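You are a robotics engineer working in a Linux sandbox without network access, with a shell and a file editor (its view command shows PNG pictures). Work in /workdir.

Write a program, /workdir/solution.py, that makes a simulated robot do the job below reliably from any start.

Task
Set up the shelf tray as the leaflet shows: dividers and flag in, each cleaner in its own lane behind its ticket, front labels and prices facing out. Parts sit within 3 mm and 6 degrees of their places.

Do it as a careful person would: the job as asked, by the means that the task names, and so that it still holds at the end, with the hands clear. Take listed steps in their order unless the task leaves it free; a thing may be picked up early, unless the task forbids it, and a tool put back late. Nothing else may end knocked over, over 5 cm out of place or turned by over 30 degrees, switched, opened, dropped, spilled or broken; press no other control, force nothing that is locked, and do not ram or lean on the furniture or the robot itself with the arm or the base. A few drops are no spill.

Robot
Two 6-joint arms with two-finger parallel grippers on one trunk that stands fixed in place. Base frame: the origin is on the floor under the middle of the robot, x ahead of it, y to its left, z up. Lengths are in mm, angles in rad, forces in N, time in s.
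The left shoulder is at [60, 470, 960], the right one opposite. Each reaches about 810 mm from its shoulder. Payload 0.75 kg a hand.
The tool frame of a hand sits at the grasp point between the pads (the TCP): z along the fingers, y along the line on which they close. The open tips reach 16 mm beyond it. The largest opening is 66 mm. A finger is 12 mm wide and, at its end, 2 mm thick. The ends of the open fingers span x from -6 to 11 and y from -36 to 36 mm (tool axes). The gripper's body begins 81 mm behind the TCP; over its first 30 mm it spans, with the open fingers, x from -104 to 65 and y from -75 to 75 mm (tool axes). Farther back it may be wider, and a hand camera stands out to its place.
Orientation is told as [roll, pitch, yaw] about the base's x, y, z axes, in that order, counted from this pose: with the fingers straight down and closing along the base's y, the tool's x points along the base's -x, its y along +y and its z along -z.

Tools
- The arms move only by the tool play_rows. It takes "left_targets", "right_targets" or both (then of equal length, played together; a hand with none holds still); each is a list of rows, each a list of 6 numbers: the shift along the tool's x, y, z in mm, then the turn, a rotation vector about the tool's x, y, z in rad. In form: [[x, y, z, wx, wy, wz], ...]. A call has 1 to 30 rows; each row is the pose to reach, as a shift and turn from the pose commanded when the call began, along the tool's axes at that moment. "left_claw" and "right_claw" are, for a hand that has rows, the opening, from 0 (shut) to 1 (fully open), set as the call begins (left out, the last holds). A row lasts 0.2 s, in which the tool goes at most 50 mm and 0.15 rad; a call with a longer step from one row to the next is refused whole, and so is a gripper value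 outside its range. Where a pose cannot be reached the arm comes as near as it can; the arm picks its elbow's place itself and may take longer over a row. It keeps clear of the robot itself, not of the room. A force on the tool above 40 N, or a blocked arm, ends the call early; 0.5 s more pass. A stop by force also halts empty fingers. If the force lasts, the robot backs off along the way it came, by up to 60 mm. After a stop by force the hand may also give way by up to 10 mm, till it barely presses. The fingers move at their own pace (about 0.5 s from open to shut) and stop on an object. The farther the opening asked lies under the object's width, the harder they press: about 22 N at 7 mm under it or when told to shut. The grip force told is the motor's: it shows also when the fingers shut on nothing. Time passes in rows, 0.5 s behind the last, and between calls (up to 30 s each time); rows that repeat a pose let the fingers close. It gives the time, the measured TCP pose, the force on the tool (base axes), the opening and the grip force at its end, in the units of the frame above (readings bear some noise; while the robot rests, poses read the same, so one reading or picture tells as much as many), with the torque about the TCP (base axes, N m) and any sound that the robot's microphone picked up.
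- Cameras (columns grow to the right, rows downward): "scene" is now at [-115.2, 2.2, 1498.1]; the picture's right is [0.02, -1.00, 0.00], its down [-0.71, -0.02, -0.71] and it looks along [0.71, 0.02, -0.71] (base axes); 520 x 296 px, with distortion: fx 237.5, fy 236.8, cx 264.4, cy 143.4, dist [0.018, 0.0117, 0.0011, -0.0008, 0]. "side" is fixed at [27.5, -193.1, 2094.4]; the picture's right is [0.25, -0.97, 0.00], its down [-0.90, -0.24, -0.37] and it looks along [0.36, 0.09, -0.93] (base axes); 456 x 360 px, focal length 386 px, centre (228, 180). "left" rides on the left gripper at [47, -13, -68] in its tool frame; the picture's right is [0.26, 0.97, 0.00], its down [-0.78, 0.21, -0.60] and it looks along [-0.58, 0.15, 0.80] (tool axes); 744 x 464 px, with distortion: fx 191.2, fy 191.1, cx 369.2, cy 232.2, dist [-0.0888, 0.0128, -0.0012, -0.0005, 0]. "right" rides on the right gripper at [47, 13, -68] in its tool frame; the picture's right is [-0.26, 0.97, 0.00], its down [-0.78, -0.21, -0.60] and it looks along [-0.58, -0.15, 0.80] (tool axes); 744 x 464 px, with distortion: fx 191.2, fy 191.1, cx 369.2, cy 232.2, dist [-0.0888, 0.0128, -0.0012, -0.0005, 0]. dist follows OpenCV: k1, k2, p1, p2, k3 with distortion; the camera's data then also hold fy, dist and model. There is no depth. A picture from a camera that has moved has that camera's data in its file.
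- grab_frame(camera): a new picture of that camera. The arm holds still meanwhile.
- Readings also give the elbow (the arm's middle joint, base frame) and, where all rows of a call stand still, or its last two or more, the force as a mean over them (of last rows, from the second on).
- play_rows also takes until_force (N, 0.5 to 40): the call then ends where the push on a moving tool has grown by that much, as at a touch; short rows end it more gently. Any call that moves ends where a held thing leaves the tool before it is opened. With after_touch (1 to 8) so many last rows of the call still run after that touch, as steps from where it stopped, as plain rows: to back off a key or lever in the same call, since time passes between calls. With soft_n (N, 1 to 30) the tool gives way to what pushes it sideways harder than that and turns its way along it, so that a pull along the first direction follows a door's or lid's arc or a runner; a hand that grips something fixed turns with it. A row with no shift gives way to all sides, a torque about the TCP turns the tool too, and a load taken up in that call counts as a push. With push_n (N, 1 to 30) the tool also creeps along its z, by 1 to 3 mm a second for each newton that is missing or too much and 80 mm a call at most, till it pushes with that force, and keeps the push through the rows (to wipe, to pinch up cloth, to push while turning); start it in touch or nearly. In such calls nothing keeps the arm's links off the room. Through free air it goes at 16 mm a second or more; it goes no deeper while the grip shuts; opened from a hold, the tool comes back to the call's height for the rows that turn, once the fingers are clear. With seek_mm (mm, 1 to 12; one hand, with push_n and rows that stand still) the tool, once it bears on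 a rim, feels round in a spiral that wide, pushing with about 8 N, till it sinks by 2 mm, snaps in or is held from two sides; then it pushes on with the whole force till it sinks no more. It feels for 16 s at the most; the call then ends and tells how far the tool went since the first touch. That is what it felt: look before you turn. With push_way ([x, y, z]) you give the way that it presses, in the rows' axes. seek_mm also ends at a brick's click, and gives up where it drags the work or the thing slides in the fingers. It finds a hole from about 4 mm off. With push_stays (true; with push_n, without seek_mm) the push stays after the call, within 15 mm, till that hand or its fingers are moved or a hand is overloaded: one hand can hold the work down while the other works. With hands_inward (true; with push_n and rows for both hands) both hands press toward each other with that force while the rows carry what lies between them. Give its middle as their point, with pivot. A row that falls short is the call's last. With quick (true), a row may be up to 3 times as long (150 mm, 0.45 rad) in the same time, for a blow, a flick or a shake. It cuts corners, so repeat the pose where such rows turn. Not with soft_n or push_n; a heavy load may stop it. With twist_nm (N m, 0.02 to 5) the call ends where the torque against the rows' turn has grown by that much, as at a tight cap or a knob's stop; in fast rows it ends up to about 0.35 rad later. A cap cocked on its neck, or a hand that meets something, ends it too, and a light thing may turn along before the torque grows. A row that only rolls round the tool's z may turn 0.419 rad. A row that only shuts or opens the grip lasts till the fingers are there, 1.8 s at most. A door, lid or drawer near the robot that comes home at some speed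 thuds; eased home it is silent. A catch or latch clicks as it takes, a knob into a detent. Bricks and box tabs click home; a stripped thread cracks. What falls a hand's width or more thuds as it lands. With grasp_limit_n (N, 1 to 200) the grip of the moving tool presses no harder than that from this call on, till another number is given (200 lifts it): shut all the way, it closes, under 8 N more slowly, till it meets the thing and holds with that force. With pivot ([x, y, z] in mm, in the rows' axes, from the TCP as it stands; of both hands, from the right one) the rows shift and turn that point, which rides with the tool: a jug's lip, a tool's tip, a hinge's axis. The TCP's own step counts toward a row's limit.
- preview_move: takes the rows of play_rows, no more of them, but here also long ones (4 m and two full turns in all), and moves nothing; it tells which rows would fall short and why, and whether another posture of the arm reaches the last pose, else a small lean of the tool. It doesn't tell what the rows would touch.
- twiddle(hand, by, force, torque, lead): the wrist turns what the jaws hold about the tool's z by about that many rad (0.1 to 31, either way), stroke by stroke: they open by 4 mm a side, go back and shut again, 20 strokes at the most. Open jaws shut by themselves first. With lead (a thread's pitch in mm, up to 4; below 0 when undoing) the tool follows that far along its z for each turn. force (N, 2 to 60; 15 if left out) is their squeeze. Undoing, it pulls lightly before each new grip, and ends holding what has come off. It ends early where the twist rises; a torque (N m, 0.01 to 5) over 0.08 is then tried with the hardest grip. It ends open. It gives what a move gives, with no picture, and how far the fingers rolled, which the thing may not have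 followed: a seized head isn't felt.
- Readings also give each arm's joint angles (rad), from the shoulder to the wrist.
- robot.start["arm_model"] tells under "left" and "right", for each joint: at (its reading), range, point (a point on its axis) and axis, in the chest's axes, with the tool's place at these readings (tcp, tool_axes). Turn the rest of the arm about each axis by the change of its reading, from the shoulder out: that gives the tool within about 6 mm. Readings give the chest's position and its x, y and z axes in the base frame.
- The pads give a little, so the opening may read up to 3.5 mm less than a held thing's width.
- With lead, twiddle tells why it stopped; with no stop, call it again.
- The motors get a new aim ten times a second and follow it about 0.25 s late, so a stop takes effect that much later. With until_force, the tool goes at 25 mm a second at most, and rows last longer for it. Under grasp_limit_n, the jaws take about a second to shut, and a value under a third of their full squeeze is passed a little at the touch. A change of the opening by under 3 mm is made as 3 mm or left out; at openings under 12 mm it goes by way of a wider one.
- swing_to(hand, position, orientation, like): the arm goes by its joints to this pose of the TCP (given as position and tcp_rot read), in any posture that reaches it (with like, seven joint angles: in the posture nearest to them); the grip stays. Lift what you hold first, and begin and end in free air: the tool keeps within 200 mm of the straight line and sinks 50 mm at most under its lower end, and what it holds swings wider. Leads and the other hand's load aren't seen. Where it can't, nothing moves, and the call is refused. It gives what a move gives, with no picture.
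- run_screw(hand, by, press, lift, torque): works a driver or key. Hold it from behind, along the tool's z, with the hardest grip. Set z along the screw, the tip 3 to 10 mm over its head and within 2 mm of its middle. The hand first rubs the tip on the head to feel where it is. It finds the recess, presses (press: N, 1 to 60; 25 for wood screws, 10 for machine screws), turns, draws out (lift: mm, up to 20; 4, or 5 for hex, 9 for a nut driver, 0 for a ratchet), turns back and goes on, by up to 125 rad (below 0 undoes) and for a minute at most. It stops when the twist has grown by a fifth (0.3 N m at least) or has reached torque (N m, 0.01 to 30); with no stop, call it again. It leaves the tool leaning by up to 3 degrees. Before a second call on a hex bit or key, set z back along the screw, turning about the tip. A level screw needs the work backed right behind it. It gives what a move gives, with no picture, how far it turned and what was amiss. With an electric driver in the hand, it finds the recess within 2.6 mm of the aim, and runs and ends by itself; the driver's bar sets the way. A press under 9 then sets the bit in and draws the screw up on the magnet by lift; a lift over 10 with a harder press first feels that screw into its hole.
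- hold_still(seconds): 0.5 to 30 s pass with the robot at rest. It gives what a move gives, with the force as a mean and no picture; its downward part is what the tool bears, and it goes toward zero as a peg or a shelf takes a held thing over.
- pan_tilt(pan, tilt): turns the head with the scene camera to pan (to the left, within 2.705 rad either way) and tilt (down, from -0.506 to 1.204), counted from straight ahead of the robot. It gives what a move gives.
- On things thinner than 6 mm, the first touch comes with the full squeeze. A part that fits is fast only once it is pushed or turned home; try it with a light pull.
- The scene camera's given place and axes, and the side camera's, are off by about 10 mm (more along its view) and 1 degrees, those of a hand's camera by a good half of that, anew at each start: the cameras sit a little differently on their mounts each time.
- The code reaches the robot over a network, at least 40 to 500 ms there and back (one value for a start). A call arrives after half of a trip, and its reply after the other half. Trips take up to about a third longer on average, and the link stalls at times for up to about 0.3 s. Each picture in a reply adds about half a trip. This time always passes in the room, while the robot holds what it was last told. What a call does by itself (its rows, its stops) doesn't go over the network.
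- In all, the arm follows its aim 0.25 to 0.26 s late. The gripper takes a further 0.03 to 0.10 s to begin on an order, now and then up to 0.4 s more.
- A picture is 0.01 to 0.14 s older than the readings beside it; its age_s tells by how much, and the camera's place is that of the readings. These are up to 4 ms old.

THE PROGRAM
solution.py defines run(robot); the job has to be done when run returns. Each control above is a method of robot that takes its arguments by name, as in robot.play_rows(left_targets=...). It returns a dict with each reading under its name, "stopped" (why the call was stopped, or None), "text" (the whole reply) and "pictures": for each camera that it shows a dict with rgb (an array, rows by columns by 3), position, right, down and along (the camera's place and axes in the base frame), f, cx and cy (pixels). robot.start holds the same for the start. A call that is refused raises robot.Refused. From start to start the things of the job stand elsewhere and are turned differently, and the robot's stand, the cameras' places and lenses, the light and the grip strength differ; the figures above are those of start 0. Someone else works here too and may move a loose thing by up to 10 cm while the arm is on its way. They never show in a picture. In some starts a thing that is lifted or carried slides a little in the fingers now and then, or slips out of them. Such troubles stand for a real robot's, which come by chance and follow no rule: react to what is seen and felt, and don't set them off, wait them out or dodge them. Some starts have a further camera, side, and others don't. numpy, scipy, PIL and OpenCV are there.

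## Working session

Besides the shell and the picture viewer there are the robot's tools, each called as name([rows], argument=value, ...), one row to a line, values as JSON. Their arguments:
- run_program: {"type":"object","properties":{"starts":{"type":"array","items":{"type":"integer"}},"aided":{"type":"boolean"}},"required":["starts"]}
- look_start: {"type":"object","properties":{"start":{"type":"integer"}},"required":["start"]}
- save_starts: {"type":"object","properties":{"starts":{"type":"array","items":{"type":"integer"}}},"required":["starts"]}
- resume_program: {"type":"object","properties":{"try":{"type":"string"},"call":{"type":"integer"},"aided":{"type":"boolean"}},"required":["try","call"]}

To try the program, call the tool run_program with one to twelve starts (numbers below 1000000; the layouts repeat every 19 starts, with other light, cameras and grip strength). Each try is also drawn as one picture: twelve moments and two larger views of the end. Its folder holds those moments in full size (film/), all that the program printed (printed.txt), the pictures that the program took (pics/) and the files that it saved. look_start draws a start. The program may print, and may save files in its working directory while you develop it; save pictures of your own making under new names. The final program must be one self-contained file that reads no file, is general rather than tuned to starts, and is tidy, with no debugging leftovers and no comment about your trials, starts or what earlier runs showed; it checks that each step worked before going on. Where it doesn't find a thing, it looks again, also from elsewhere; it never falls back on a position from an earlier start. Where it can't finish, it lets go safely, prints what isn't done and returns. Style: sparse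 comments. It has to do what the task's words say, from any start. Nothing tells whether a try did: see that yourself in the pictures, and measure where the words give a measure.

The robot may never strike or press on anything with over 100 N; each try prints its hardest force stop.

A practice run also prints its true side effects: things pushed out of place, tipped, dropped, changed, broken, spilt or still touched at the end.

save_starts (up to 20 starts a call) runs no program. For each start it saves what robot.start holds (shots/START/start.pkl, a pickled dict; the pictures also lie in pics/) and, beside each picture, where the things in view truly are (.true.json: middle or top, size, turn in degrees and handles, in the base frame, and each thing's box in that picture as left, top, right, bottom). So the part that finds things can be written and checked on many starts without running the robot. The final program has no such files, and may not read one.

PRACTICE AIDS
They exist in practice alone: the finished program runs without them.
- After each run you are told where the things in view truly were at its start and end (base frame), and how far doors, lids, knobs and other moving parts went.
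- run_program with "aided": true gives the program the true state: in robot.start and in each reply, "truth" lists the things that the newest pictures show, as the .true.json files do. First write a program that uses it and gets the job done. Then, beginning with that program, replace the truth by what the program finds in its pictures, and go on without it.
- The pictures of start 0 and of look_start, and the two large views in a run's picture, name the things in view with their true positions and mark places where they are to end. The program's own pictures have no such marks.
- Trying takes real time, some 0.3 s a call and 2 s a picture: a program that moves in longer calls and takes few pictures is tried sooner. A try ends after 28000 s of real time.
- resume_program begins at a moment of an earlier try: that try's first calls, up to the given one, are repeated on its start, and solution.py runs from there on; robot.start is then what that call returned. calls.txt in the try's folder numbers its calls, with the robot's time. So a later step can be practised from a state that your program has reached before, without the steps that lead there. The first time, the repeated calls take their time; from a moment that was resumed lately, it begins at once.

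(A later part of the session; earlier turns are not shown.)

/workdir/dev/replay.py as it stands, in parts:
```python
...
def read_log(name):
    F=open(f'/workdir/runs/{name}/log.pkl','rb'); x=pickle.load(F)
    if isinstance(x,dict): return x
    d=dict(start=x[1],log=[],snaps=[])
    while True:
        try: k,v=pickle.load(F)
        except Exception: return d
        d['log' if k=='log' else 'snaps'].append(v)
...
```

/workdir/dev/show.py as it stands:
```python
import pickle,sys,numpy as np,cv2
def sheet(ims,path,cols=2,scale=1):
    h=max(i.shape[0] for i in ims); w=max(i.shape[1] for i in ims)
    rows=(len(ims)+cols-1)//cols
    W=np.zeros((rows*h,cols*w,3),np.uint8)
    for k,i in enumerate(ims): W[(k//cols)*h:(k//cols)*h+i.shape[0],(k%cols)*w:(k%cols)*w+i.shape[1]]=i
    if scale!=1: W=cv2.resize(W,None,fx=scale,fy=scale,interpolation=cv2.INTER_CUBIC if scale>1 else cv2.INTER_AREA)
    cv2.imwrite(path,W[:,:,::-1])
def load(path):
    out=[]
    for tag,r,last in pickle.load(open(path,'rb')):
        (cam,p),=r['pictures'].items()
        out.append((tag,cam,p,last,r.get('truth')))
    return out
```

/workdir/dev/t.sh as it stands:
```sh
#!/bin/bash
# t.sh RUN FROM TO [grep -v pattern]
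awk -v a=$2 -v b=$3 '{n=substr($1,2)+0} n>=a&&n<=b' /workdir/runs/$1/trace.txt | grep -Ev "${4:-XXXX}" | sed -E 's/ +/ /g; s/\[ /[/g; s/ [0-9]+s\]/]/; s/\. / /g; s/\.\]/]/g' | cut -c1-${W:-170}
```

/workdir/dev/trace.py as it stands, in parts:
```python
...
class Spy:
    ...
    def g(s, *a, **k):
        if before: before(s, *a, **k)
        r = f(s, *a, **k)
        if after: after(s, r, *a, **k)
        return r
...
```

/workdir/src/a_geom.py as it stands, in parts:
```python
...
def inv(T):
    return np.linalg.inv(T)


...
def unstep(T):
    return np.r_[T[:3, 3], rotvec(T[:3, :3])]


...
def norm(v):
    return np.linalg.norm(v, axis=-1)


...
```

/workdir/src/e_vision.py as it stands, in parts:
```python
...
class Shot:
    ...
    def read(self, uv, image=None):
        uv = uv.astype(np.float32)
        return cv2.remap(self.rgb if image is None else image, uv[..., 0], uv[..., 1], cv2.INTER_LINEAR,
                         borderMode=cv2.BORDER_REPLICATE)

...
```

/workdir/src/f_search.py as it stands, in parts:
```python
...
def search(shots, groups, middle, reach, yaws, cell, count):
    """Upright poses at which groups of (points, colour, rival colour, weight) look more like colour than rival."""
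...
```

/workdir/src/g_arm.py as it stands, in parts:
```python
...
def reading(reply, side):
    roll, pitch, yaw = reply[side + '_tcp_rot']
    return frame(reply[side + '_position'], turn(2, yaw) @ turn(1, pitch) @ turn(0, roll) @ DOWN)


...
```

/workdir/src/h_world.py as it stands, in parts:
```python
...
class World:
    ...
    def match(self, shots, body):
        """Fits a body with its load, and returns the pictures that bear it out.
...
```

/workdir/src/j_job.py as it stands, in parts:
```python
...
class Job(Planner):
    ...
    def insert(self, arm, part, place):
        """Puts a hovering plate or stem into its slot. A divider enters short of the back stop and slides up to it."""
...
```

```bash
cd /workdir; python3 dev/score.py 013 v; grep -n "PLAN" runs/013_start47/trace.txt | sed -E 's/ +/ /g' | cut -c1-120
```

```text
013_start29 [738 p243 1365s] END cpu 166 {'hops': 18, 'lowerF': 1, 'fitF': 7, 'short': 1, 'jump': 11, 'odd': 1, 'over': 1}
    divi(-0,1,-1;0) divi(0,-0,0;0) divi(0,0,-1;0) teal(-0,-0,0;0) yell(-0,-0,0;0) purp(-0,1,0;0) gree(1,1,0;0) flagB(-0,0,0;0) bathB(-3,2,0;1)!! flooB(0,-0,0;0) bleaB(-1,-0,0;2) toilB(0,2,0;1) toilB(11,-379,-8;-54)!! bleaB(84,-190,-8;-34)!! bathB(101,-433,-9;86)!!
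013_start30 [173 p52 455s] END cpu 42 {'hops': 1, 'lowerF': 3, 'inspF': 4, 'fitF': 21, 'short': 10, 'jump': 19, 'odd': 10, 'over': 2}
    divi(-25,224,-5;5)!! divi(110,17,13;21)!! divi(-18,144,-5;5)!! teal(41,239,-4;5)!! yell(-10,383,-4;5)!! purp(-4,399,-4;5)!! gree(35,560,-4;5)!! flagB(-67,425,-4;5)!! bathB(-2,-394,-9;7)!! flooB(-4,-401,-8;-4)!! bleaB(-10,-407,-8;71)!! toilB(2,-733,-8;-23)!! toilB(83,-475,-8;173)!! bleaB(75,-309,-8;-39)!! bathB(86,-553,-9;81)!!
013_start32 [1160 p354 2234s] END cpu 259 {'hops': 24, 'lowerF': 3, 'find': 1, 'fitF': 2, 'short': 1, 'jump': 26, 'odd': 1, 'over': 1}
    divi(0,1,-1;0) divi(-1,-0,0;0) divi(0,-0,0;0) teal(1,1,0;0) yell(-0,0,0;0) purp(0,1,0;0) gree(-0,1,0;0) flagB(0,-0,0;-1) bathB(-0,1,0;0) flooB(-1,-1,0;0) bleaB(-1,-1,0;0) toilB(0,1,0;0) toilF(-1,2,0;-2) bleaB(1,-227,-8;-50)!! bathF(-1,2,0;0)
013_start33 [981 p313 2030s] END cpu 285 {'hops': 22, 'lowerF': 1, 'find': 2, 'noview': 1, 'fitF': 3, 'jump': 14, 'over': 1}
    divi(1,1,-1;0) divi(-1,-0,0;0) divi(0,-0,0;-1) teal(1,1,0;0) yell(0,0,0;0) purp(0,0,0;0) gree(-1,0,0;-1) flagB(0,-1,0;-1) bathB(-1,1,0;0) flooB(-0,-1,0;0) bleaB(-1,-0,0;0) toilB(-0,1,0;2) toilF(-1,0,0;-1) bleaF(-1,-1,0;0) bathF(-2,0,0;-3)
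013_start34 [1373 p380 2702s] END cpu 314 {'hops': 25, 'pickF': 1, 'lowerF': 5, 'find': 1, 'fitF': 2, 'jump': 32, 'over': 1}
    divi(1,-0,-1;0) divi(1,-0,0;-1) divi(0,-0,0;0) teal(1,1,0;0) yell(1,0,0;0) purp(0,1,0;0) gree(-1,1,0;0) flagB(0,-0,0;0) bathB(-0,1,0;-1) flooB(-0,-1,0;1) bleaB(0,-2,0;-1) toilB(-1,-1,0;-1) toilF(1,2,8;0)!! bleaB(12,-203,-8;-38)!! bathB(25,-446,-9;82)!!
013_start35 [648 p207 1149s] END cpu 120 {'hops': 15, 'lowerF': 2, 'fitF': 3, 'short': 1, 'jump': 11, 'odd': 1, 'over': 1}
    divi(0,1,-1;0) divi(0,-0,0;0) divi(0,1,0;0) teal(-0,-1,0;0) yell(0,-1,0;0) purp(-0,0,0;0) gree(0,0,0;0) flagB(0,-0,0;0) bathB(-6,3,0;-1)!! flooF(-24,-318,-8;-10)!! bleaF(-36,-324,-8;65)!! toilB(-1,1,0;1) toilB(15,-401,-8;167)!! bleaB(-2,-236,-8;-45)!! bathB(2,-479,-9;75)!!
013_start36 [525 p185 1046s] END cpu 106 {'hops': 15, 'fitF': 3, 'short': 1, 'jump': 5, 'odd': 1, 'over': 1}
    divi(0,-0,0;0) divi(0,-0,0;0) divi(0,-0,0;0) teal(-0,-1,0;0) yell(0,-1,0;0) purp(1,-1,0;0) gree(0,-1,0;0) flagB(0,-0,0;0) bathB(-1,-1,0;1) flooB(0,-1,0;1) bleaF(15,-304,-8;61)!! toilB(0,1,0;1) toilB(71,-390,-8;163)!! bleaB(49,-223,-8;-49)!! bathB(48,-465,-9;71)!!
013_start37 [43 p13 133s] END cpu 17 {'hops': 1, 'fitF': 3, 'jump': 1, 'odd': 1, 'over': 1}
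    divi(-30,222,-5;1)!! divi(-30,182,-5;1)!! divi(-28,116,-4;1)!! teal(39,237,-4;1)!! yell(-7,385,-4;1)!! purp(-6,401,-4;1)!! gree(38,558,-4;1)!! flagB(-64,420,-4;1)!! bathF(-21,-352,-9;13)!! flooF(-11,-359,-8;2)!! bleaF(-2,-364,-8;77)!! toilF(12,-690,-8;-17)!! toilB(9,-424,-8;179)!! bleaB(10,-258,-8;-33)!! bathB(29,-500,-9;87)!!
013_start42 [1037 p339 1970s] END cpu 259 {'hops': 24, 'lowerF': 1, 'find': 1, 'nogo': 9, 'fitF': 3, 'short': 8, 'jump': 5, 'over': 1}
    divi(-0,0,0;0) divi(-0,-0,0;0) divi(0,0,0;0) teal(-0,1,0;0) yell(0,-0,0;0) purp(-0,1,0;0) gree(0,1,0;0) flagB(-0,0,0;-1) bathB(-1,-0,0;0) flooB(1,-2,0;1) bleaB(-0,-1,0;1) toilB(-2,0,0;-1) toilF(-2,2,0;0)!! bleaB(-12,-223,-8;-54)!! bathB(-20,-464,-8;66)!!
013_start44 [793 p265 1505s] END cpu 193 {'hops': 20, 'lowerF': 1, 'inspF': 1, 'find': 2, 'noview': 1, 'fitF': 6, 'short': 1, 'jump': 10, 'odd': 1, 'over': 1}
    divi(1,-0,0;0) divi(-0,-0,0;0) divi(-1,-0,-1;0) teal(1,1,0;0) yell(-0,-0,0;0) purp(-1,0,0;0) gree(-0,1,0;0) flagB(-1,-0,0;-1) bathB(-3,-1,0;-2)!! flooB(-1,-1,0;2) bleaB(-2,-1,0;-1) toilB(-4,-1,0;-1)!! toilF(-1,1,0;0) bleaB(66,-194,-8;-30)!! bathF(-2,-0,0;-1)
013_start46 [73 p23 170s] END cpu 20 {'hops': 2, 'fitF': 1, 'short': 1, 'odd': 1, 'over': 1}
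    divi(-12,229,-5;-3)!! divi(-14,189,-5;-3)!! divi(-1,1,0;0) teal(62,245,-4;-3)!! yell(20,396,-4;-3)!! purp(17,412,-4;-3)!! gree(65,566,-4;-3)!! flagB(-38,424,-4;-3)!! bathF(-4,-315,-9;10)!! flooF(-0,-322,-8;-1)!! bleaF(3,-327,-8;74)!! toilF(13,-653,-8;-20)!! toilB(26,-391,-8;176)!! bleaB(22,-226,-8;-36)!! bathB(37,-468,-9;84)!!
013_start47 [1227 p385 2706s] END cpu 301 {'hops': 27, 'pickF': 1, 'lowerF': 3, 'inspF': 1, 'find': 1, 'fitF': 5, 'jump': 23, 'over': 1}
    divi(-1,0,-1;0) divi(-1,-0,0;0) divi(-0,-1,-1;0) teal(-1,-1,0;0) yell(-0,-1,0;0) purp(-1,-1,0;0) gree(-0,-1,0;0) flagB(-0,-0,0;-1) bathB(-3,-1,0;0)!! flooB(-2,-2,0;-1)!! bleaB(-1,-1,0;1) toilB(-3,-1,0;-1)!! toilF(-3,0,0;-1)!! bleaB(38,-219,-8;-38)!! bathF(-3,-0,0;0)!!
43:[23 p9 66s] PLAN divider left [345. 324. 941.] az1 t25u > [375. -40. 945.] az-7 t25u goal true-bel [ 4.2 -0.1 0. 0.1]
88:[58 p21 142s] PLAN divider left [371. 365. 941.] az1 t15u > [414. 59. 945.] az-7 t15u goal true-bel [ 3.6 -0.6 -0. -0
132:[92 p33 208s] PLAN divider left [345. 404. 941.] az1 t15u > [397. 133. 945.] az-6 t15u goal true-bel [ 4.3 -0.8 -0. 
178:[127 p45 278s] PLAN green ticket left [356. 543. 928.] az-89 t42u > [347. 192. 933.] az-97 t42u stand tray [-80.6 12
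220:[161 p57 353s] PLAN green ticket left [342. 167. 933.] az-97 t24u > [313. -82. 933.] az-97 t24u goal true-bel [ 5.8 
261:[192 p69 409s] PLAN purple ticket left [311. 452. 929.] az-89 t12u > [323. 9. 933.] az-97 t12u goal true-bel [ 6.1 -
302:[224 p81 471s] PLAN yellow ticket left [310. 532. 929.] az-89 t12u > [334. 104. 933.] az-96 t12u goal true-bel [ 6.3
344:[257 p93 535s] PLAN teal ticket left [355. 471. 929.] az91 t24u > [344. 191. 933.] az83 t24u goal true-bel [ 6.9 -2.
386:[289 p105 601s] PLAN flag left [ 412. 525. 1017.] az1 t45u > [ 488. 44. 1021.] az-7 t45u goal true-bel [ 6.1 -1.8 -0
427:[322 p117 672s] PLAN toilet cleaner right [ 347. -454. 1026.] az78 t35u > [ 407. 17. 1034.] az38 t35u stand tray [-1
473:[357 p129 747s] PLAN toilet cleaner left [ 399. 18. 1030.] az-20 t35T > [ 441. 183. 1030.] az38 t35T goal true-bel [
628:[465 p159 980s] PLAN toilet cleaner left [ 437. 184. 1030.] az22 t36T > [ 440. 185. 1030.] az23 t35T goal true-bel [
711:[523 p175 1105s] PLAN toilet cleaner left [ 442. 185. 1034.] az22 t48u > [ 443. 187. 1034.] az23 t48u goal true-bel 
772:[567 p189 1192s] PLAN bathroom cleaner right [ 361. -207. 1051.] az122 t35u > [ 391. 10. 1059.] az54 t35u stand tray
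817:[601 p201 1269s] PLAN bathroom cleaner left [ 391. 12. 1059.] az-66 t35u > [ 433. 95. 1059.] az-6 t35u goal true-bel
945:[690 p225 1464s] PLAN bathroom cleaner left [ 430. 93. 1059.] az-52 t20u > [ 435. 94. 1060.] az-51 t20u goal true-be
987:[723 p237 1539s] PLAN floor cleaner right [ 350. -297. 1062.] az20 t48u > [ 424. 9. 1071.] az24 t48u goal true-bel [
1113:[811 p261 1736s] PLAN bleach right [ 345. -390. 1034.] az110 t20u > [ 425. -78. 1043.] az39 t20u goal true-bel [ 2.
1157:[846 p273 1813s] PLAN toilet cleaner right [ 442. -233. 1025.] az53 t20u > [ 353. -218. 1026.] az-65 t20u stand car
1202:[880 p285 1883s] PLAN toilet cleaner right [ 353. -219. 1025.] az55 t35u > [ 365. 27. 1034.] az24 t35u stand tray [
1248:[916 p297 1963s] PLAN toilet cleaner left [ 364. 27. 1034.] az-22 t20u > [ 391. 193. 1034.] az-51 t20u goal true-be
1258:[921 p299 1981s] PLAN toilet cleaner left [ 361. 27. 1034.] az-7 t35u > [ 389. 195. 1034.] az-36 t35u goal true-bel
1321:[969 p313 2100s] PLAN toilet cleaner left [ 390. 194. 1034.] az-36 t20u > [ 391. 193. 1034.] az-36 t20u goal true-b
1400:[1024 p327 2225s] PLAN toilet cleaner left [ 389. 197. 1034.] az-20 t20u > [ 392. 193. 1034.] az-21 t20u goal true-
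1489:[1086 p345 2367s] PLAN bathroom cleaner right [ 428. -369. 1048.] az-32 t20T > [ 363. -222. 1048.] az-49 t20T stand
1535:[1121 p357 2441s] PLAN bathroom cleaner right [ 365. -232. 1049.] az101 t60u > [ 376. 96. 1058.] az39 t60u goal tru
1616:[1179 p373 2589s] PLAN floor cleaner right [ 424. -458. 1061.] az19 t48u > [ 368. 16. 1071.] az9 t48u goal true-bel
```

```bash
cd /workdir; W=200 dev/t.sh 013_start47 357 467 "glide"
```

```text
[357 p129] fit tray L127=0.78 R128=0.75 [-0.1 -0.3 -0.6 -0 0.1 0.1] 
[357 p129] fit toilet cleaner L127=0.76 R128=0.81 [0.8 -1.7 -0.1 0.1 0 1.1] lead 45
[357 p129] RELEASED toilet cleaner [1 -3 -0.1 0.1 0 0.9] true-bel [5.3 -1.2 -0.1 -0.4] | tray true-bel [4.9 -1.5 -0.2 -0.4]
[357 p129] PLAN toilet cleaner left [399 18 1030] az-20 t35T > [441 183 1030] az38 t35T goal true-bel [5.3 -1.2 -0.1 -0.4] | tray true-bel [4.9 -1.5 -0.2 -0.4]
[358 p129] go right [149 -14 1084] az30 t65u ok [0.5 1.2 1 0 0.1 0.2] bow 1
[360 p129] go left [399 18 1078] az-20 t35T ok [0.1 -1.3 -0.3 -0.2 -0.1 0.2] bow 1
[361 p130] fit tray L129=0.81 [0.6 0.5 -0.7 -0 -0.2 -0.2] 
[361 p130] fit toilet cleaner L129=0.69 [-0.1 -0.5 -0 0 -0 -0.1] lead 45
[365 p131] fit tray L130=0.82 [0.5 -0.1 0.1 -0.1 -0.1 -0.1] 
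[365 p131] fit toilet cleaner L130=0.71 [-0 0.1 -0 0 -0 0.2] lead 45
[367 p131] grip left 0 -> 24.3
[369 p131] pick True gap 23.8
[371 p133] fit tray R131=0.89 L132=0.9 [0.4 -0 -0.5 -0 -0.1 -0.2] 
[371 p133] fit toilet cleaner R131=0.79 L132=0.74 [0.5 1.8 -0.3 0.6 -0.3 -0.7] lead 45
[371 p133] inspect True vs place [-34.4 -167.1 76.3 0.6 -0.4 -59.8] sd [0.5 0.8 0.5 0.3 0.3 0.6] gap 23.8 true-bel [5.8 -2.1 -1.4 -2.5] | tray true-bel [5.1 -1.6 -0.2 -0.4]
[372 p133] go left [441 183 1108] az39 t35T ok [0 0 0.4 -0.2 0.1 0.1] bow 1
[373 p133] go right [211 96 1056] az15 t65u ok [0.2 -0.6 0.2 0.1 -0.1 0 ] bow 1
[375 p135] fit tray R133=0.9 L134=0.66 [0.2 0.6 -0.4 0 -0.1 -0.1] 
[375 p135] fit toilet cleaner R133=0.87 L134=0.75 [0.2 0.3 -0.4 0.1 -0.2 -0.5] lead 45
[375 p135] inspect True vs place [0.4 0.2 77.8 0.1 -0.2 -0.6] sd [0.8 0.5 0.4 0.2 0.3 0.5] gap 23.8 true-bel [6.3 -1.6 -1.2 -1.8] | tray true-bel [5.2 -1.7 -0.2 -0.4]
[380 p137] fit tray R135=0.91 L136=0.72 [0.1 -0.1 0.6 -0.1 -0.1 -0.1] 
[380 p137] fit toilet cleaner R135=0.74 L136=0.76 [0.4 0.5 -0.5 0.2 -0.2 -0.2] lead 45
[380 p137] inspect True vs place [-0.4 1.4 6.8 0.4 0.1 -0.4] sd [0.6 0.5 0.4 0.2 0.3 0.4] gap 23.8 true-bel [5.6 -2.5 -1.2 -1.9] | tray true-bel [5.2 -1.7 -0.2 -0.3]
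[382 p137] foot [0.6 1.5 0 ]
[384 p137] foot [1.2 0.9 -0.2]
[386 p137] foot [1.9 0.7 0 ]
[388 p137] foot [0.5 -0.4 0.5]
[390 p139] fit tray R137=0.9 L138=0.74 [0.2 0.4 -0.2 0.1 -0.1 -0 ] 
[390 p139] fit toilet cleaner R137=0.72 L138=0.36 JUMP R137=0.75 L138=0.73 [-6.4 -4.3 0.7 -1.9 2.6 -1.2] lead 45
[390 p139] inspect True vs place [-6 -4.9 1.1 -1.5 2.2 -1.9] sd [0.8 0.6 0.5 0.3 0.4 0.7] gap 23.6 true-bel [5.6 -2.1 -2.5 -1.4] | tray true-bel [5.2 -1.7 -0.2 -0.3]
[392 p139] foot [0.9 1 -0.3]
[394 p139] foot [-0.5 0.8 0.3]
[396 p139] foot [-0.1 0.2 0.3]
[398 p141] fit tray R139=0.89 L140=0.72 [0.4 0.1 -0.3 0 -0.1 0 ] 
[398 p141] fit toilet cleaner R139=0.79 L140=0.43 JUMP R139=0.78 L140=0.75 [-4 -3.5 0.4 -1.5 1.6 -1.5] lead 45
[398 p141] inspect True vs place [-4.4 -3.4 0.8 -0.8 1.5 -2.2] sd [0.9 0.6 0.5 0.3 0.4 0.7] gap 23.4 true-bel [5.9 -2.6 -2.2 -2.2] | tray true-bel [5.2 -1.7 -0.2 -0.4]
[400 p141] foot [0.1 -1.6 0.1]
[402 p141] foot [-1 -2 0.2]
[404 p141] foot [0.9 1.7 0.1]
[406 p141] foot [-1.1 0.6 0.4]
[408 p141] foot [0.3 0.7 0.4]
[410 p143] fit tray R141=0.88 L142=0.56 [0.2 0.4 -0 -0 -0.1 -0 ] 
[410 p143] fit toilet cleaner R141=0.71 L142=0.37 JUMP L142=0.7 R141=0.78 [-7.4 -7.4 1.2 -3.3 2.9 -1.1] lead 45
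[410 p143] inspect True vs place [-7.3 -6.9 1.6 -2.5 2.8 -1.6] sd [1.1 0.6 0.5 0.3 0.5 0.8] gap 23.6 true-bel [6.2 -1.6 -3 -2.8] | tray true-bel [5.2 -1.8 -0.2 -0.4]
[412 p143] foot [2.3 1.4 0.1]
[414 p143] foot [-0.9 -0.3 0.3]
[416 p143] foot [0.9 1.2 0.3]
[418 p143] foot [-0.8 -0.4 0.5]
[420 p143] foot [-0.7 -0.4 0.5]
[422 p145] fit tray R143=0.88 L144=0.54 [0.3 0.6 0.1 -0 -0.1 -0 ] 
[422 p145] fit toilet cleaner R143=0.79 L144=0.35 JUMP R143=0.79 L144=0.63 [-4.2 -5.7 0.9 -2.4 1.5 -2.3] lead 45
[422 p145] inspect True vs place [-5.2 -6.4 1.3 -1.9 1.5 -2.8] sd [0.9 0.6 0.5 0.3 0.5 0.8] gap 23.4 true-bel [5.9 -2.2 -2.7 -2.5] | tray true-bel [5.2 -1.8 -0.2 -0.3]
[422 p145] lower False
[423 p145] CHOOSE tray [21 121.3] True
[424 p145] go left [440 182 1107] az45 t47T ok [-0.5 -0.4 0.6 0.2 -0 0.3] bow 1
[425 p145] go right [189 10 1170] az30 t50u ok [-1.2 0.4 0.3 0.1 -0.2 0.2] bow 1
[427 p147] fit tray R145=0.92 L146=0.6 [-0.4 0.2 -0.4 0 -0 -0.1] 
[427 p147] fit toilet cleaner R145=0.84 L146=0.66 [0 -0.5 -0.1 -0.2 0 -0.4] lead 45
[427 p147] inspect True vs place [-0.7 0.3 77.9 -0.1 0.2 -0.4] sd [0.7 0.6 0.5 0.3 0.4 0.6] gap 23.4 true-bel [6.7 -1.3 -1.3 -2 ] | tray true-bel [5.1 -1.9 -0.2 -0.4]
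[432 p149] fit tray R147=0.91 L148=0.47 JUMP L148=0.6 R147=0.91 [-0.2 -1.2 -1.3 0.1 -0.2 -0.4] 
[432 p149] fit toilet cleaner R147=0.65 L148=0.54 [0.4 0.4 -0.1 0.1 -0.1 -0 ] lead 45
[432 p149] inspect True vs place [-0.7 1.3 8.7 -0.1 0.2 -0.1] sd [0.8 0.7 0.6 0.3 0.3 0.6] gap 23.4 true-bel [5.2 -2.3 -1.1 -2.1] | tray true-bel [5.2 -1 -0.2 -0.2]
[434 p149] foot [0.9 0.6 0.4]
[436 p149] foot [0.4 0.5 0.5]
[438 p151] fit tray R149=0.9 L150=0.59 [0.1 1 0.4 -0 -0 0.1] 
[438 p151] fit toilet cleaner R149=0.66 L150=0.64 [-0.9 -1.7 0.2 -0.6 0.3 -0 ] lead 45
[438 p151] inspect True vs place [-0.3 -1.8 0.4 -0.1 0.1 -0.6] sd [0.8 0.6 0.6 0.3 0.3 0.5] gap 23.4 true-bel [5.5 -1.7 -0.8 -2.7] | tray true-bel [5.1 -1.5 -0.2 -0.3]
[440 p151] foot [0.1 -0.4 0.1]
[442 p153] fit tray R151=0.91 L152=0.56 [0.2 0.4 -0.1 0 -0 0.1] 
[442 p153] fit toilet cleaner R151=0.57 L152=0.61 [-0.4 -0.7 0 -0.3 0.2 -0 ] lead 45
[442 p153] inspect True vs place [-0.3 -1.4 0 0.1 -0.1 -0.6] sd [0.7 0.7 0.6 0.3 0.3 0.5] gap 23.4 true-bel [4.9 -2 -0.4 -2.8] | tray true-bel [5.1 -1.6 -0.2 -0.3]
[444 p153] foot [-1 -0.3 0.1]
[446 p153] foot [0.9 1.3 0.1]
[448 p153] foot [-0.1 -0.7 0.2]
[450 p155] fit tray R153=0.89 L154=0.61 [0.1 0.3 0.2 -0 0 0 ] 
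[450 p155] fit toilet cleaner R153=0.61 L154=0.36 JUMP R153=0.67 L154=0.66 [-2.2 -4 0 -1.8 0.9 -0.9] lead 45
[450 p155] inspect True vs place [-2.2 -5 0 -1.4 0.7 -1.4] sd [1 0.7 0.8 0.3 0.5 0.8] gap 23.4 true-bel [4.8 -1.7 -0.4 -2 ] | tray true-bel [6 -1.7 -0.2 -0.4]
[452 p155] foot [0.9 0.3 -0.8]
[454 p155] foot [-0.7 -1.1 -0.6]
[456 p155] foot [-0.9 -0.8 -0.6]
[458 p155] foot [-0.5 -0.1 -0.6]
[460 p157] fit tray R155=0.91 L156=0.62 [-0.2 0.2 -0.2 0 -0 -0.1] 
[460 p157] fit toilet cleaner R155=0.65 L156=0.56 [-0.5 -0.4 -0.1 -0.2 0.2 -0.2] lead 45
[460 p157] inspect True vs place [-1 -0.7 -0.6 0.1 0.3 -0.4] sd [0.9 0.7 0.7 0.3 0.4 0.7] gap 23.4 true-bel [4.9 -2 0.2 -2 ] | tray true-bel [6 -1.7 -0.2 -0.4]
[460 p157] lower True
[461 p157] grip left 52 -> 52.2
[465 p159] fit tray R157=0.88 L158=0.54 [-0.1 0.4 -0.2 -0 -0.1 -0.1] 
[465 p159] fit toilet cleaner R157=0.72 L158=0.53 JUMP R157=0.79 L158=0.59 [-2.5 -0.4 -0.5 0.5 -0.4 -2.3] lead 45
[465 p159] RELEASED toilet cleaner [-2.4 -0.8 -0.5 0.5 -0.4 -2.3] true-bel [5.4 -1.5 0.1 -0.1] | tray true-bel [6.2 -1.7 -0.2 -0.4]
[465 p159] PLAN toilet cleaner left [437 184 1030] az22 t36T > [440 185 1030] az23 t35T goal true-bel [5.4 -1.5 0.1 -0.1] | tray true-bel [6.2 -1.7 -0.2 -0.4]
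[466 p159] go right [211 96 1056] az15 t65u ok [-0.5 -1.4 -0.8 0 -0 0.2] bow 1
[467 p159] go left [436 183 1078] az22 t36T ok [0.8 -0.4 -0.7 0.2 0.4 -0.1] bow 1
```

```bash
cd /workdir; cat > tmp/rel.py <<'EOF'
# believed vs true offsets of bottles at release
exec(open('/workdir/dev/replay.py').read())
import re
sys.path.insert(0,'/workdir/dev'); from score import G
def tray_fit(T):
    t=[x for x in T if 'tray' in x['name']][0]; a=np.radians(t['yaw']+90); c=np.array(t['centre'][:2],float)
    for it in range(2):
        R=np.array([[np.cos(a),np.sin(a)],[-np.sin(a),np.cos(a)]]); A=[[1,0,0],[0,1,0],[0,0,60]]; b=[*(R@(np.array(t['centre'][:2])-c)),60*(np.radians(t['yaw']+90)-a)]
        for x in T:
            k=[k for k in ('divider','teal','yellow','purple','green','flag') if k in x['name']]
            if not k: continue
            p=R@(np.array(x['centre'][:2])-c); g=min(G[k[0]],key=lambda g:np.linalg.norm(p-g[:2])); e=p-g[:2]
            if np.linalg.norm(e)<3: A+=[[.7,0,-.7*g[1]],[0,.7,.7*g[0]]]; b+=list(.7*e)
        s=np.linalg.lstsq(np.array(A,float),np.array(b),rcond=None)[0]; c=c+R.T@s[:2]; a+=s[2]
    return c,a
if __name__=='__main__':
 for d in sorted(glob.glob(f'/workdir/runs/{sys.argv[1]}*')):
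    name=os.path.basename(d); L=open(d+'/trace.txt').read().split('\n'); log=read_log(name)['log']
    if not log: continue
    for k,l in enumerate(L):
        m=re.match(r'\[(\d+) p(\d+).*RELEASED (\w+)[a-z ]*\[(.*?)\]',l)
        if not m or m[3] not in ('toilet','bathroom','floor','bleach'): continue
        n=int(m[1]); T=[x[2]['truth'] for x in log[:n] if x[2].get('truth')][-1]
        if not any('tray' in x['name'] for x in T): continue
        c,a=tray_fit(T); R=np.array([[np.cos(a),np.sin(a)],[-np.sin(a),np.cos(a)]]); bel=np.array(m[4].split(),float)
        es=[R@(np.array(x['centre'][:2])-c)-g[:2] for x in T if m[3] in x['name'] for g in G[m[3]]]
        plan=[x for x in L[:k] if 'PLAN' in x or 'CHOOSE' in x][-1]
        if 'stand' in plan or 'False' in plan: continue
        gx=np.array(re.search(r'> \[(.*?)\]',[x for x in L[:k] if 'PLAN' in x][-1])[1].split(),float)
        cand=[x for x in T if m[3] in x['name']]
        if not cand: continue
        x=min(cand,key=lambda x:norm(x['centre'][:2]-gx[:2]+(0,16*(m[3]=='toilet')))); p=R@(np.array(x['centre'][:2])-c); g=min(G[m[3]],key=lambda g:norm(p-g[:2])); e=p-g[:2]
        if norm(e)>12: continue
        ins=[x for x in L[:k] if 'inspect' in x][-1]; pre=np.array(re.search(r'vs place \[(.*?)\]',ins)[1].split(),float)
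        print(name[-2:],n,m[3][:4],'B' if g[0]>0 else 'F','held',pre[[0,1,3,4]],'bel',bel[:2],'true',e.round(1),'t-b',(e-bel[:2]).round(1),re.search(r'(left|right)',[x for x in L[:k] if 'PLAN' in x][-1])[1][0],re.search(r'> \[.*?\] (\S+ \S+)',[x for x in L[:k] if 'PLAN' in x][-1])[1])
EOF
OMP_NUM_THREADS=1 python3 tmp/rel.py 013 | sed -E 's/ +/ /g; s/\[ /[/g'
```

```text
29 391 toil B held [-0.1 0.3 0.2 -0.1] bel [0.9 1.3] true [0.2 1.6] t-b [-0.7 0.3] r az52 t60u
29 476 bath B held [-1.5 0.6 0.1 0.1] bel [-1.1 0.8] true [-2.5 1.5] t-b [-1.4 0.7] l az-53 t35u
29 602 floo B held [-1.4 -0.3 0. 0. ] bel [-2.4 -1.1] true [-3.7 -1.2] t-b [-1.3 -0.1] r az22 t35u
29 632 floo B held [0. -0.7 0.1 0.1] bel [1.1 -0.4] true [0.3 -0.6] t-b [-0.8 -0.2] r az37 t35u
29 688 blea B held [-0.6 -0.8 -0.2 0.1] bel [-0.7 -1. ] true [-1.4 -0.5] t-b [-0.7 0.5] r az37 t20u
32 433 toil B held [0. -0.4 -0.1 0. ] bel [-0. 0.1] true [-0.1 0.7] t-b [-0.1 0.6] l az-43 t35u
32 513 bath B held [-0.1 0.3 -0.2 -0.1] bel [-0.1 0.5] true [-1.4 0.7] t-b [-1.3 0.2] l az-58 t35u
32 544 floo B held [-0.4 -0.4 0. 0. ] bel [-0.3 -0.2] true [-1.2 -0.7] t-b [-0.9 -0.5] r az62 t48u
32 585 blea B held [-0.5 -0.2 0.1 -0.2] bel [-0.4 -0.5] true [-0.8 0.2] t-b [-0.4 0.7] r az32 t35u
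32 774 toil F held [-1.5 0.4 -0.1 0.1] bel [-1.9 0.7] true [-2.1 1.4] t-b [-0.2 0.7] l az-13 t35u
32 840 toil F held [-0.2 0.4 -0. -0.5] bel [0.1 0.2] true [-1.1 1.3] t-b [-1.2 1.1] l az2 t20u
32 945 bath F held [-0.2 -1. 0. -0.2] bel [-2.7 -1.5] true [-2.5 -1.6] t-b [0.2 -0.1] r az32 t60u
32 1145 bath F held [-0.2 0.7 -0.2 -0.3] bel [-1.1 1.3] true [-1.4 1.4] t-b [-0.3 0.1] l az-28 t20u
33 405 toil B held [-0. -0.9 -0.1 0. ] bel [0.2 -0.6] true [-1.2 0.7] t-b [-1.4 1.3] r az63 t60u
33 443 bath B held [-1. -0.1 0.2 0.4] bel [-1. 0.4] true [-1.8 0.7] t-b [-0.8 0.3] r az3 t60T
33 476 floo B held [-0.3 -0.2 0.1 -0. ] bel [0.1 -0.4] true [-0. -0.9] t-b [-0.1 -0.5] r az48 t35u
33 529 blea B held [-0.6 -0.3 0.1 -0.1] bel [-0.2 -1. ] true [-1.1 -0.1] t-b [-0.9 0.9] r az48 t20u
33 611 toil F held [-0.4 -0.2 -0.1 -0.3] bel [-1.2 -0.6] true [-1.3 0.3] t-b [-0.1 0.9] r az33 t60u
33 710 bath F held [-1.2 -0.7 0. 0.2] bel [-3.5 -1.4] true [-5. -1.5] t-b [-1.5 -0.1] r az33 t48u
33 800 bath F held [-0.6 0.7 0.1 -0.1] bel [-1.9 1.8] true [-2.8 1.3] t-b [-0.9 -0.5] l az-27 t35u
33 858 bath F held [-0.1 0.3 0. -0.4] bel [-0.9 0.1] true [-1.9 0.2] t-b [-1. 0.1] l az-12 t35u
33 904 floo B held [-0.9 -0.1 0.2 0. ] bel [-1.3 -0.4] true [-0.1 -1. ] t-b [1.2 -0.6] r az18 t35u
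33 969 blea F held [-0.8 -0.9 -0. 0. ] bel [-0.6 -1.3] true [-0.8 -1.3] t-b [-0.2 -0. ] r az48 t20u
34 437 toil B held [-0.4 -0.6 -0.1 -0.3] bel [-1. -0.9] true [-2.4 -0.6] t-b [-1.4 0.3] l az13 t35T
34 563 bath B held [-0.9 -0.2 0.1 -0.1] bel [-4. -0.7] true [-5.6 -1.7] t-b [-1.6 -1. ] l az13 t60u
34 634 bath B held [-1.6 0.9 0. 0.2] bel [-2.7 1.6] true [-3.7 1.4] t-b [-1. -0.2] l az-32 t35u
34 801 bath B held [-0.8 -0. 0.1 0.1] bel [-3.8 0.2] true [-4.7 0.3] t-b [-0.9 0.1] l az-17 t35u
34 851 bath B held [-0.3 0.1 -0.4 -0.2] bel [-0.4 0.3] true [-0.7 0.5] t-b [-0.3 0.2] l az-17 t35T
34 884 floo B held [-1. -0.4 0.1 -0. ] bel [-0.8 -0.2] true [-1.5 -0.6] t-b [-0.7 -0.4] r az43 t48u
34 1021 blea B held [-0.8 -1.4 -0.1 0.1] bel [-2.3 -2. ] true [-2.4 -2.1] t-b [-0.1 -0.1] r az43 t35u
34 1159 blea B held [0.2 -1. -0.1 -0.1] bel [0. -1.2] true [0.6 -2. ] t-b [0.6 -0.8] r az73 t35u
34 1297 toil F held [-1.5 -0.1 0.2 0.1] bel [-3.2 0. ] true [-3.5 1.1] t-b [-0.3 1.1] l az-17 t35u
35 431 toil B held [-0.5 0.2 -0.1 0.1] bel [-0.7 0.3] true [-0.8 1.4] t-b [-0.1 1.1] l az-44 t35u
35 633 bath B held [-0.4 1.5 0. 0.1] bel [-0.2 2.4] true [-2.7 2.4] t-b [-2.5 0. ] l az-59 t35u
36 420 toil B held [-0.1 0.6 -0.1 0.2] bel [-0.2 1.1] true [0.3 1.6] t-b [0.5 0.5] l az-61 t35u
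36 469 bath B held [-1.1 -0.2 -0. -0.1] bel [-1.3 -0. ] true [-0.8 -0.3] t-b [0.5 -0.3] r az14 t60T
36 510 floo B held [-0.5 0.5 0.2 0.2] bel [-0.1 0. ] true [-0.1 -0.5] t-b [0. -0.5] r az59 t35u
42 492 toil B held [-0.9 -0.5 0. -0.1] bel [-0.7 -0.2] true [-2.1 -0.1] t-b [-1.4 0.1] l az7 t48u
42 635 bath B held [-0.4 0.8 -0.2 0.3] bel [-1.5 1.3] true [-2.9 1.6] t-b [-1.4 0.3] l az-53 t48u
42 698 bath B held [-0.6 1. -0.1 0. ] bel [-1.9 1.4] true [-2.9 1.6] t-b [-1. 0.2] l az-38 t48u
42 743 bath B held [-0.8 0.4 -0.2 -0.2] bel [-2.5 0.8] true [-4. 0.8] t-b [-1.5 -0. ] l az-23 t48u
42 785 bath B held [-0.4 -0.2 -0.3 -0.2] bel [-1.3 -0.2] true [-1.2 -0.6] t-b [0.1 -0.4] l az-38 t35u
42 838 floo B held [-0. -0.5 0.1 0.2] bel [0.5 -0.9] true [0.7 -2. ] t-b [0.2 -1.1] r az67 t60u
42 899 blea B held [-0.2 -0.3 0.2 -0.4] bel [-0.8 -0.3] true [0. -1.] t-b [0.8 -0.7] r az22 t48u
42 1010 toil F held [-0.5 0.5 -0.1 -0.1] bel [-0.4 0.8] true [-2.3 1.6] t-b [-1.9 0.8] l az-23 t48u
44 388 toil B held [-1. -0. 0.2 -0.1] bel [-0.7 -0.2] true [-4.2 -0.8] t-b [-3.5 -0.6] l az21 t48u
44 483 bath B held [-0.6 -0.1 -0.1 -0.2] bel [-1.5 -0.5] true [-4. -0.8] t-b [-2.5 -0.3] l az-9 t35u
44 593 floo B held [-0.5 -1.1 0.2 0.1] bel [0.2 -1.2] true [-0.3 -1. ] t-b [-0.5 0.2] r az51 t48u
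44 628 blea B held [0.2 -0.9 0.2 -0.3] bel [0.3 -1. ] true [-0.9 -0.9] t-b [-1.2 0.1] r az36 t35u
44 705 toil F held [-0.9 0.3 -0.1 -0.2] bel [-0.2 0.9] true [-0.9 0.7] t-b [-0.7 -0.2] l az-54 t60u
44 778 bath F held [0.8 0.4 0.6 -1.1] bel [-0.6 0. ] true [-1.7 -0.5] t-b [-1.1 -0.5] l az21 t48u
47 465 toil B held [-1. -0.7 0.1 0.3] bel [-2.4 -0.8] true [-3.8 -1.1] t-b [-1.4 -0.3] l az38 t35T
47 523 toil B held [-0.9 -0.8 0.2 0. ] bel [-1.5 -2.1] true [-1.7 -1.9] t-b [-0.2 0.2] l az23 t35T
47 567 toil B held [-0. -0.4 0.3 0. ] bel [0.2 -1.4] true [-1.8 -0.9] t-b [-2. 0.5] l az23 t48u
47 690 bath B held [-0.4 -0.5 -0.1 0. ] bel [-4. -1.1] true [-5.9 -1.9] t-b [-1.9 -0.8] l az-6 t35u
47 723 bath B held [-0.2 -0.4 -0.1 -0.1] bel [-0.3 -0.8] true [-2. -0.4] t-b [-1.7 0.4] l az-51 t20u
47 811 floo B held [-0.7 -0.7 0.1 0. ] bel [-0.6 -1. ] true [-2. -1.7] t-b [-1.4 -0.7] r az24 t48u
47 846 blea B held [0.4 -0.3 0. -0.2] bel [-0. -0.6] true [-1.4 -1.2] t-b [-1.4 -0.6] r az39 t20u
47 969 toil F held [-0.9 0. -0.2 0.1] bel [-1.4 1. ] true [-1.5 1.6] t-b [-0.1 0.6] l az-36 t35u
47 1024 toil F held [-1.1 0.5 -0.2 0.1] bel [-3.3 2.7] true [-3.6 2.4] t-b [-0.3 -0.3] l az-36 t20u
47 1086 toil F held [-1.3 0.6 -0. 0.2] bel [-1.5 1.2] true [-2.3 0.5] t-b [-0.8 -0.7] l az-21 t20u
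47 1179 bath F held [-0.2 -0. 0.2 -0.1] bel [-1.3 -0.3] true [-2.5 -0. ] t-b [-1.2 0.3] r az39 t60u
```

```bash
cd /workdir; W=200 dev/t.sh 013_start47 676 690 "fit tray"; echo; W=200 dev/t.sh 013_start34 550 563 "fit tray"; echo;  W=200 dev/t.sh 013_start34 790 801 "fit tray"
```

```text
[676 p219] glide l [430.6 94.5 1098 ] miss [0.1 -0.2 0.2] [0.1 0 -0.1] F [0.1 -0.3 1.2] 
[677 p219] glide l [430.6 94.5 1068 ] miss [-0.7 -0.1 0.5] [0.1 -0.3 -0.1] F [1.8 -0.4 1.6] 
[679 p221] fit bathroom cleaner R219=0.94 L220=0.64 [-0.6 -0.2 -0.1 -0.1 0.2 -0 ] lead 45
[679 p221] inspect True vs place [-0.2 -0.9 9.3 -0.2 -0.1 0.1] sd [0.9 0.5 0.3 0.2 0.4 0.5] gap 25.5 true-bel [4.9 -2.9 -0.5 -1.6] | tray true-bel [6.6 -1.9 -0.1 -0.5]
[680 p221] glide l [430.6 94.5 1064.1] miss [-0.8 -0 -0.1] [0.1 0 -0 ] F [-0.4 -0.1 0.9] T
[681 p221] glide l [430.6 94.5 1056.1] miss [-0.4 -0.6 2.8] [0.4 -0.4 0.2] F [-0.3 -0.1 3.1] T
[681 p221] foot [0.9 -0.9 -0.2]
[682 p221] glide l [430.3 94.8 1064.1] miss [-0.8 0.3 0.7] [0 0.3 0 ] F [1.3 -2.4 -5.3] T
[683 p221] glide l [430.3 94.8 1056.1] miss [-0.1 -0.3 2.9] [0.5 -0.3 0.3] F [-0.3 -2.9 5.1] T
[683 p221] foot [0.4 -0.4 -0 ]
[685 p223] fit bathroom cleaner R221=0.86 L222=0.65 [-1.2 -0.1 0.2 -0 0.4 -0.1] lead 45
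[685 p223] inspect True vs place [-0.4 -0.5 0.1 -0.1 0 -0.6] sd [1 0.5 0.3 0.2 0.4 0.4] gap 25.3 true-bel [3.9 -2.2 -0.3 -2 ] | tray true-bel [6.6 -1.9 -0.1 -0.5]
[685 p223] lower True
[686 p223] grip left 52 -> 52.2
[687 p223] glide l [429.8 94.7 1071.3] miss [-1.1 0.2 0.2] [0.3 0.1 -0.2] F [1.4 -1.3 -3.8] T
[688 p223] glide l [429.7 94.6 1104.9] miss [-1 0 0.8] [0.2 0.1 -0.1] F [0.9 -0.5 -3.6] T
[690 p225] fit bathroom cleaner R223=0.87 L224=0.76 [-3.1 -1.4 -0.3 0.1 -0.2 -0.2] lead 45
[690 p225] RELEASED bathroom cleaner [-4 -1.1 -0.1 0.1 -0.1 -0.9] true-bel [4.9 -2.5 -0.1 -1.7] | tray true-bel [6.8 -1.7 -0.1 -0.6]
[690 p225] PLAN bathroom cleaner left [430 93 1059] az-52 t20u > [435 94 1060] az-51 t20u goal true-bel [4.9 -2.5 -0.1 -1.7] | tray true-bel [6.8 -1.7 -0.1 -0.6]

[550 p181] glide l [482.8 97.2 1061 ] miss [-0.5 -2.5 2.6] [0.2 -0.5 0.4] F [-0.6 -2.5 4.2] T
[550 p181] foot [-0.7 -0.8 -0.3]
[551 p181] glide l [483.1 97.5 1069 ] miss [-0.1 -1.2 -0.1] [0 -0.2 -0.3] F [2.6 -2.7 -5.9] T
[552 p181] glide l [483.1 97.5 1061 ] miss [1.1 0.3 2.5] [0.2 -0.6 0 ] F [-3.5 4.7 1.4] T
[552 p181] foot [1.5 1.3 -0.4]
[553 p181] glide l [482.5 97 1069 ] miss [-0.2 -0.8 0.2] [0.1 -0.1 -0.4] F [3.8 -4.6 -5.7] T
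[554 p181] glide l [482.5 97 1061 ] miss [-1.1 -1 2.2] [0.2 -0.7 0.4] F [-0.5 -2 5.3] T
[554 p181] foot [-1.1 0.5 -0.8]
[555 p181] glide l [482.9 96.8 1069 ] miss [-0.1 -0.7 0.9] [-0 -0.1 -0.2] F [1.8 -2.5 -6 ] T
[556 p181] glide l [482.9 96.8 1061 ] miss [0.3 -0.9 2.4] [0.2 -0.4 0.2] F [-0.4 -1 3.1] T
[556 p181] foot [0.1 -0.2 -0.6]
[558 p183] fit bathroom cleaner R181=0.72 L182=0.58 [-1.4 -0.2 0.1 -0.1 0.4 0 ] lead 45
[558 p183] inspect True vs place [-0.9 -0.2 -0.4 0.1 -0.1 -0.2] sd [1.2 0.6 0.4 0.3 0.5 0.4] gap 25.2 true-bel [1.4 -6.2 0.2 -1.2] | tray true-bel [3.2 -5.8 -0.3 -0.4]
[558 p183] lower True
[559 p183] grip left 52 -> 52.4
[560 p183] glide l [483.8 96.3 1077.5] miss [0.1 1.1 -0.6] [-0.2 -0.2 -0.2] F [1 -1.9 -3.9] T
[561 p183] glide l [483.8 96.4 1111.1] miss [-0.5 -0.6 -0.4] [0.1 0.1 0.2] F [1.7 -3.2 -2.2] T
[563 p185] fit bathroom cleaner R183=0.69 L184=0.4 JUMP L184=0.84 R183=0.8 [-4 -1.4 -0.3 0.3 -0.5 1.4] lead 45
[563 p185] RELEASED bathroom cleaner [-4 -0.7 -0.4 0.3 -0.5 1.1] true-bel [3.2 -6.3 0.2 -2.5] | tray true-bel [3.1 -5.7 -0.3 -0.4]
[563 p185] PLAN bathroom cleaner left [484 97 1059] az-30 t35u > [489 98 1059] az-32 t35u goal true-bel [3.2 -6.3 0.2 -2.5] | tray true-bel [3.1 -5.7 -0.3 -0.4]

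[790 p235] glide l [483.7 99.8 1055.3] miss [0.6 -0.7 2.6] [0.2 -0.4 0.5] F [-1.2 0.1 3.9] T
[790 p235] foot [1.3 0.3 -0.4]
[791 p235] glide l [483.2 99.6 1063.3] miss [-0.4 -0.1 1 ] [0.1 -0.1 -0.3] F [1.7 -2.6 -7.5] T
[792 p235] glide l [483.2 99.6 1055.3] miss [1.1 -0.9 2.6] [0 -0.5 -0.1] F [-1 1.4 3.3] T
[792 p235] foot [1.3 -1.1 -0.3]
[793 p235] glide l [482.8 100 1063.3] miss [1.1 0.2 1.2] [0.1 -0.2 -0.1] F [1.3 -1.8 -6.7] T
[794 p235] glide l [482.8 100 1055.3] miss [1.2 -0.8 2.5] [0.2 -0.3 0.2] F [0 1.9 1.7] T
[794 p235] foot [0.6 -0.2 -0.5]
[796 p237] fit bathroom cleaner R235=0.82 L236=0.67 [-1.3 0.3 0.1 0.1 0.4 0 ] lead 45
[796 p237] inspect True vs place [-0.8 -0 -0.4 0.1 0.1 -0.2] sd [1 0.4 0.3 0.2 0.4 0.4] gap 25.2 true-bel [2 -5.9 0.2 -1.2] | tray true-bel [3 -6.3 -0.3 -0.4]
[796 p237] lower True
[797 p237] grip left 52 -> 52.4
[798 p237] glide l [483.4 98.9 1071.8] miss [-0.7 -0.7 0.6] [-0.1 -0 -0.3] F [1.3 -1.7 -4.7] T
[799 p237] glide l [483.4 99 1105.4] miss [0.2 -0.5 1.1] [0.2 -0 -0.1] F [2 -1.8 -4.5] T
[801 p239] fit bathroom cleaner R237=0.86 L238=0.75 [-2.7 0.5 -0.3 0 -0.2 -0.2] lead 45
[801 p239] RELEASED bathroom cleaner [-3.8 0.2 -0.1 -0 -0.1 -0.3] true-bel [3.3 -6.2 -0.1 -1.1] | tray true-bel [3.1 -6.2 -0.3 -0.3]
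[801 p239] PLAN bathroom cleaner left [479 100 1055] az-17 t35T > [484 100 1055] az-17 t35T goal true-bel [3.3 -6.2 -0.1 -1.1] | tray true-bel [3.1 -6.2 -0.3 -0.3]
```

```bash
cd /workdir; cat > tmp/gripmove.py <<'EOF'
exec(open('/workdir/dev/replay.py').read())
D={}
for d in sorted(glob.glob('/workdir/runs/01[23]*')):
    log=read_log(os.path.basename(d))['log']; last=None
    for name,a,r in log[:1500]:
        if 'left_position' not in r: continue
        if name=='play_rows' and last is not None:
            side='left' if 'left_targets' in a else 'right'; rows=np.array(a[side+'_targets'])
            if np.abs(rows).max()<1e-6:
                A,B=reading(last,side),reading(r,side); k=('shut' if a[side+'_claw']==0 else 'open',round(a[side+'_claw']*66) if a[side+'_claw'] else int(r[side+'_finger_gap']>15))
                D.setdefault(k,[]).append(np.r_[B[:3,3]-A[:3,3],np.degrees(unstep(inv(A)@B)[3:]),r['time_s']-last['time_s']])
            other='left' if side=='right' else 'right'
            D.setdefault('other',[]).append(np.r_[reading(r,other)[:3,3]-reading(last,other)[:3,3],0,0,0,0])
        last=r
np.set_printoptions(precision=2,suppress=True)
for k,v in D.items(): v=np.array(v); print(k,len(v),'mean',v.mean(0),'mad',1.48*np.median(np.abs(v-np.median(v,0)),0))
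EOF
OMP_NUM_THREADS=1 python3 tmp/gripmove.py; ls tmp/plant*; cat dev/lab.py | head -30
```

```text
other 11088 mean [0.   0.   0.05 0.   0.   0.   0.  ] mad [0.   0.15 0.15 0.   0.   0.   0.  ]
('shut', 0) 177 mean [ 0.09  0.01 -0.18 -0.03 -0.05 -0.    1.51] mad [0.3  0.3  0.3  0.12 0.09 0.14 0.15]
('open', 28) 63 mean [-0.21  0.05 -1.23 -0.01  0.03 -0.01  3.16] mad [0.44 0.44 0.59 0.14 0.17 0.15 0.59]
('open', 22) 95 mean [-0.24  0.01 -1.29  0.02  0.03 -0.01  3.2 ] mad [0.44 0.3  1.78 0.17 0.17 0.11 0.59]
('open', 40) 16 mean [ 0.03  0.18 -1.36 -0.01  0.07  0.05  3.03] mad [0.3  0.15 1.63 0.08 0.16 0.16 0.67]
('shut', 1) 186 mean [ 0.03  0.09  0.24  0.01 -0.09  0.04  1.51] mad [0.44 0.3  0.44 0.17 0.11 0.16 0.15]
('open', 52) 180 mean [ 0.01 -0.02  0.17  0.01 -0.1  -0.    3.74] mad [0.3  0.37 1.04 0.14 0.21 0.13 0.89]
tmp/plant.pkl
tmp/plant.py
tmp/plant2.py
tmp/plant3.py
tmp/plant4.py
tmp/plant5.py
import sys,os,pickle,json,glob,time
sys.path.insert(0,'/workdir/dev')
for _f in sorted(glob.glob('/workdir/src/[a-z]_*.py')): exec(compile(open(_f).read(),_f,'exec'))
from show import sheet,load
np.set_printoptions(precision=2,suppress=True,linewidth=180)
def canvas(shot,S=2): return cv2.resize((255*np.clip(shot.rgb/230.,0,1)**.8).astype(np.uint8),None,fx=S,fy=S,interpolation=cv2.INTER_CUBIC)
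def dots(im,uv,col,S=2,r=14):
    for p in uv: cv2.circle(im,(int((p[0]+.5)*S*16-8),int((p[1]+.5)*S*16-8)),r,col,-1,cv2.LINE_AA,4)
    return im
def overlay(shot,bodies,S=2,im=None,pitch=3):
    im=canvas(shot,S) if im is None else im
    o=Outline(shot,bodies,pitch,5000)
    if len(o.P):
        r,t=o.match(shot,.7); g=(np.abs(r)<1)&(t>.3); dots(im,o.uv[g],(0,255,0),S); dots(im,o.uv[~g],(255,0,0),S)
    return im
def tool_of(r,side):
    a=r[side+'_tcp_rot']; return frame(r[side+'_position'],turn(2,a[2])@turn(1,a[1])@turn(0,a[0])@DOWN)
def true_pose(t): return upright(*t['centre'][:2],t['foot_top_z'][0],rad(t['yaw']+90))
def rays(sh,pitch=4.):
    u,v=np.meshgrid(np.arange(0,sh.size[0],pitch),np.arange(0,sh.size[1],pitch)); uv=np.c_[u.ravel(),v.ravel()].astype(float)
    xy=cv2.undistortPointsIter(uv[:,None],np.array([[sh.f[0],0,sh.centre[0]],[0,sh.f[1],sh.centre[1]],[0,0,1]]),sh.dist,None,None,(3,50,1e-6))[:,0]
    return uv,put(sh.camera.pose(),np.c_[xy,np.ones(len(xy))]*100)
exec(open('/workdir/dev/ba.py').read())
```

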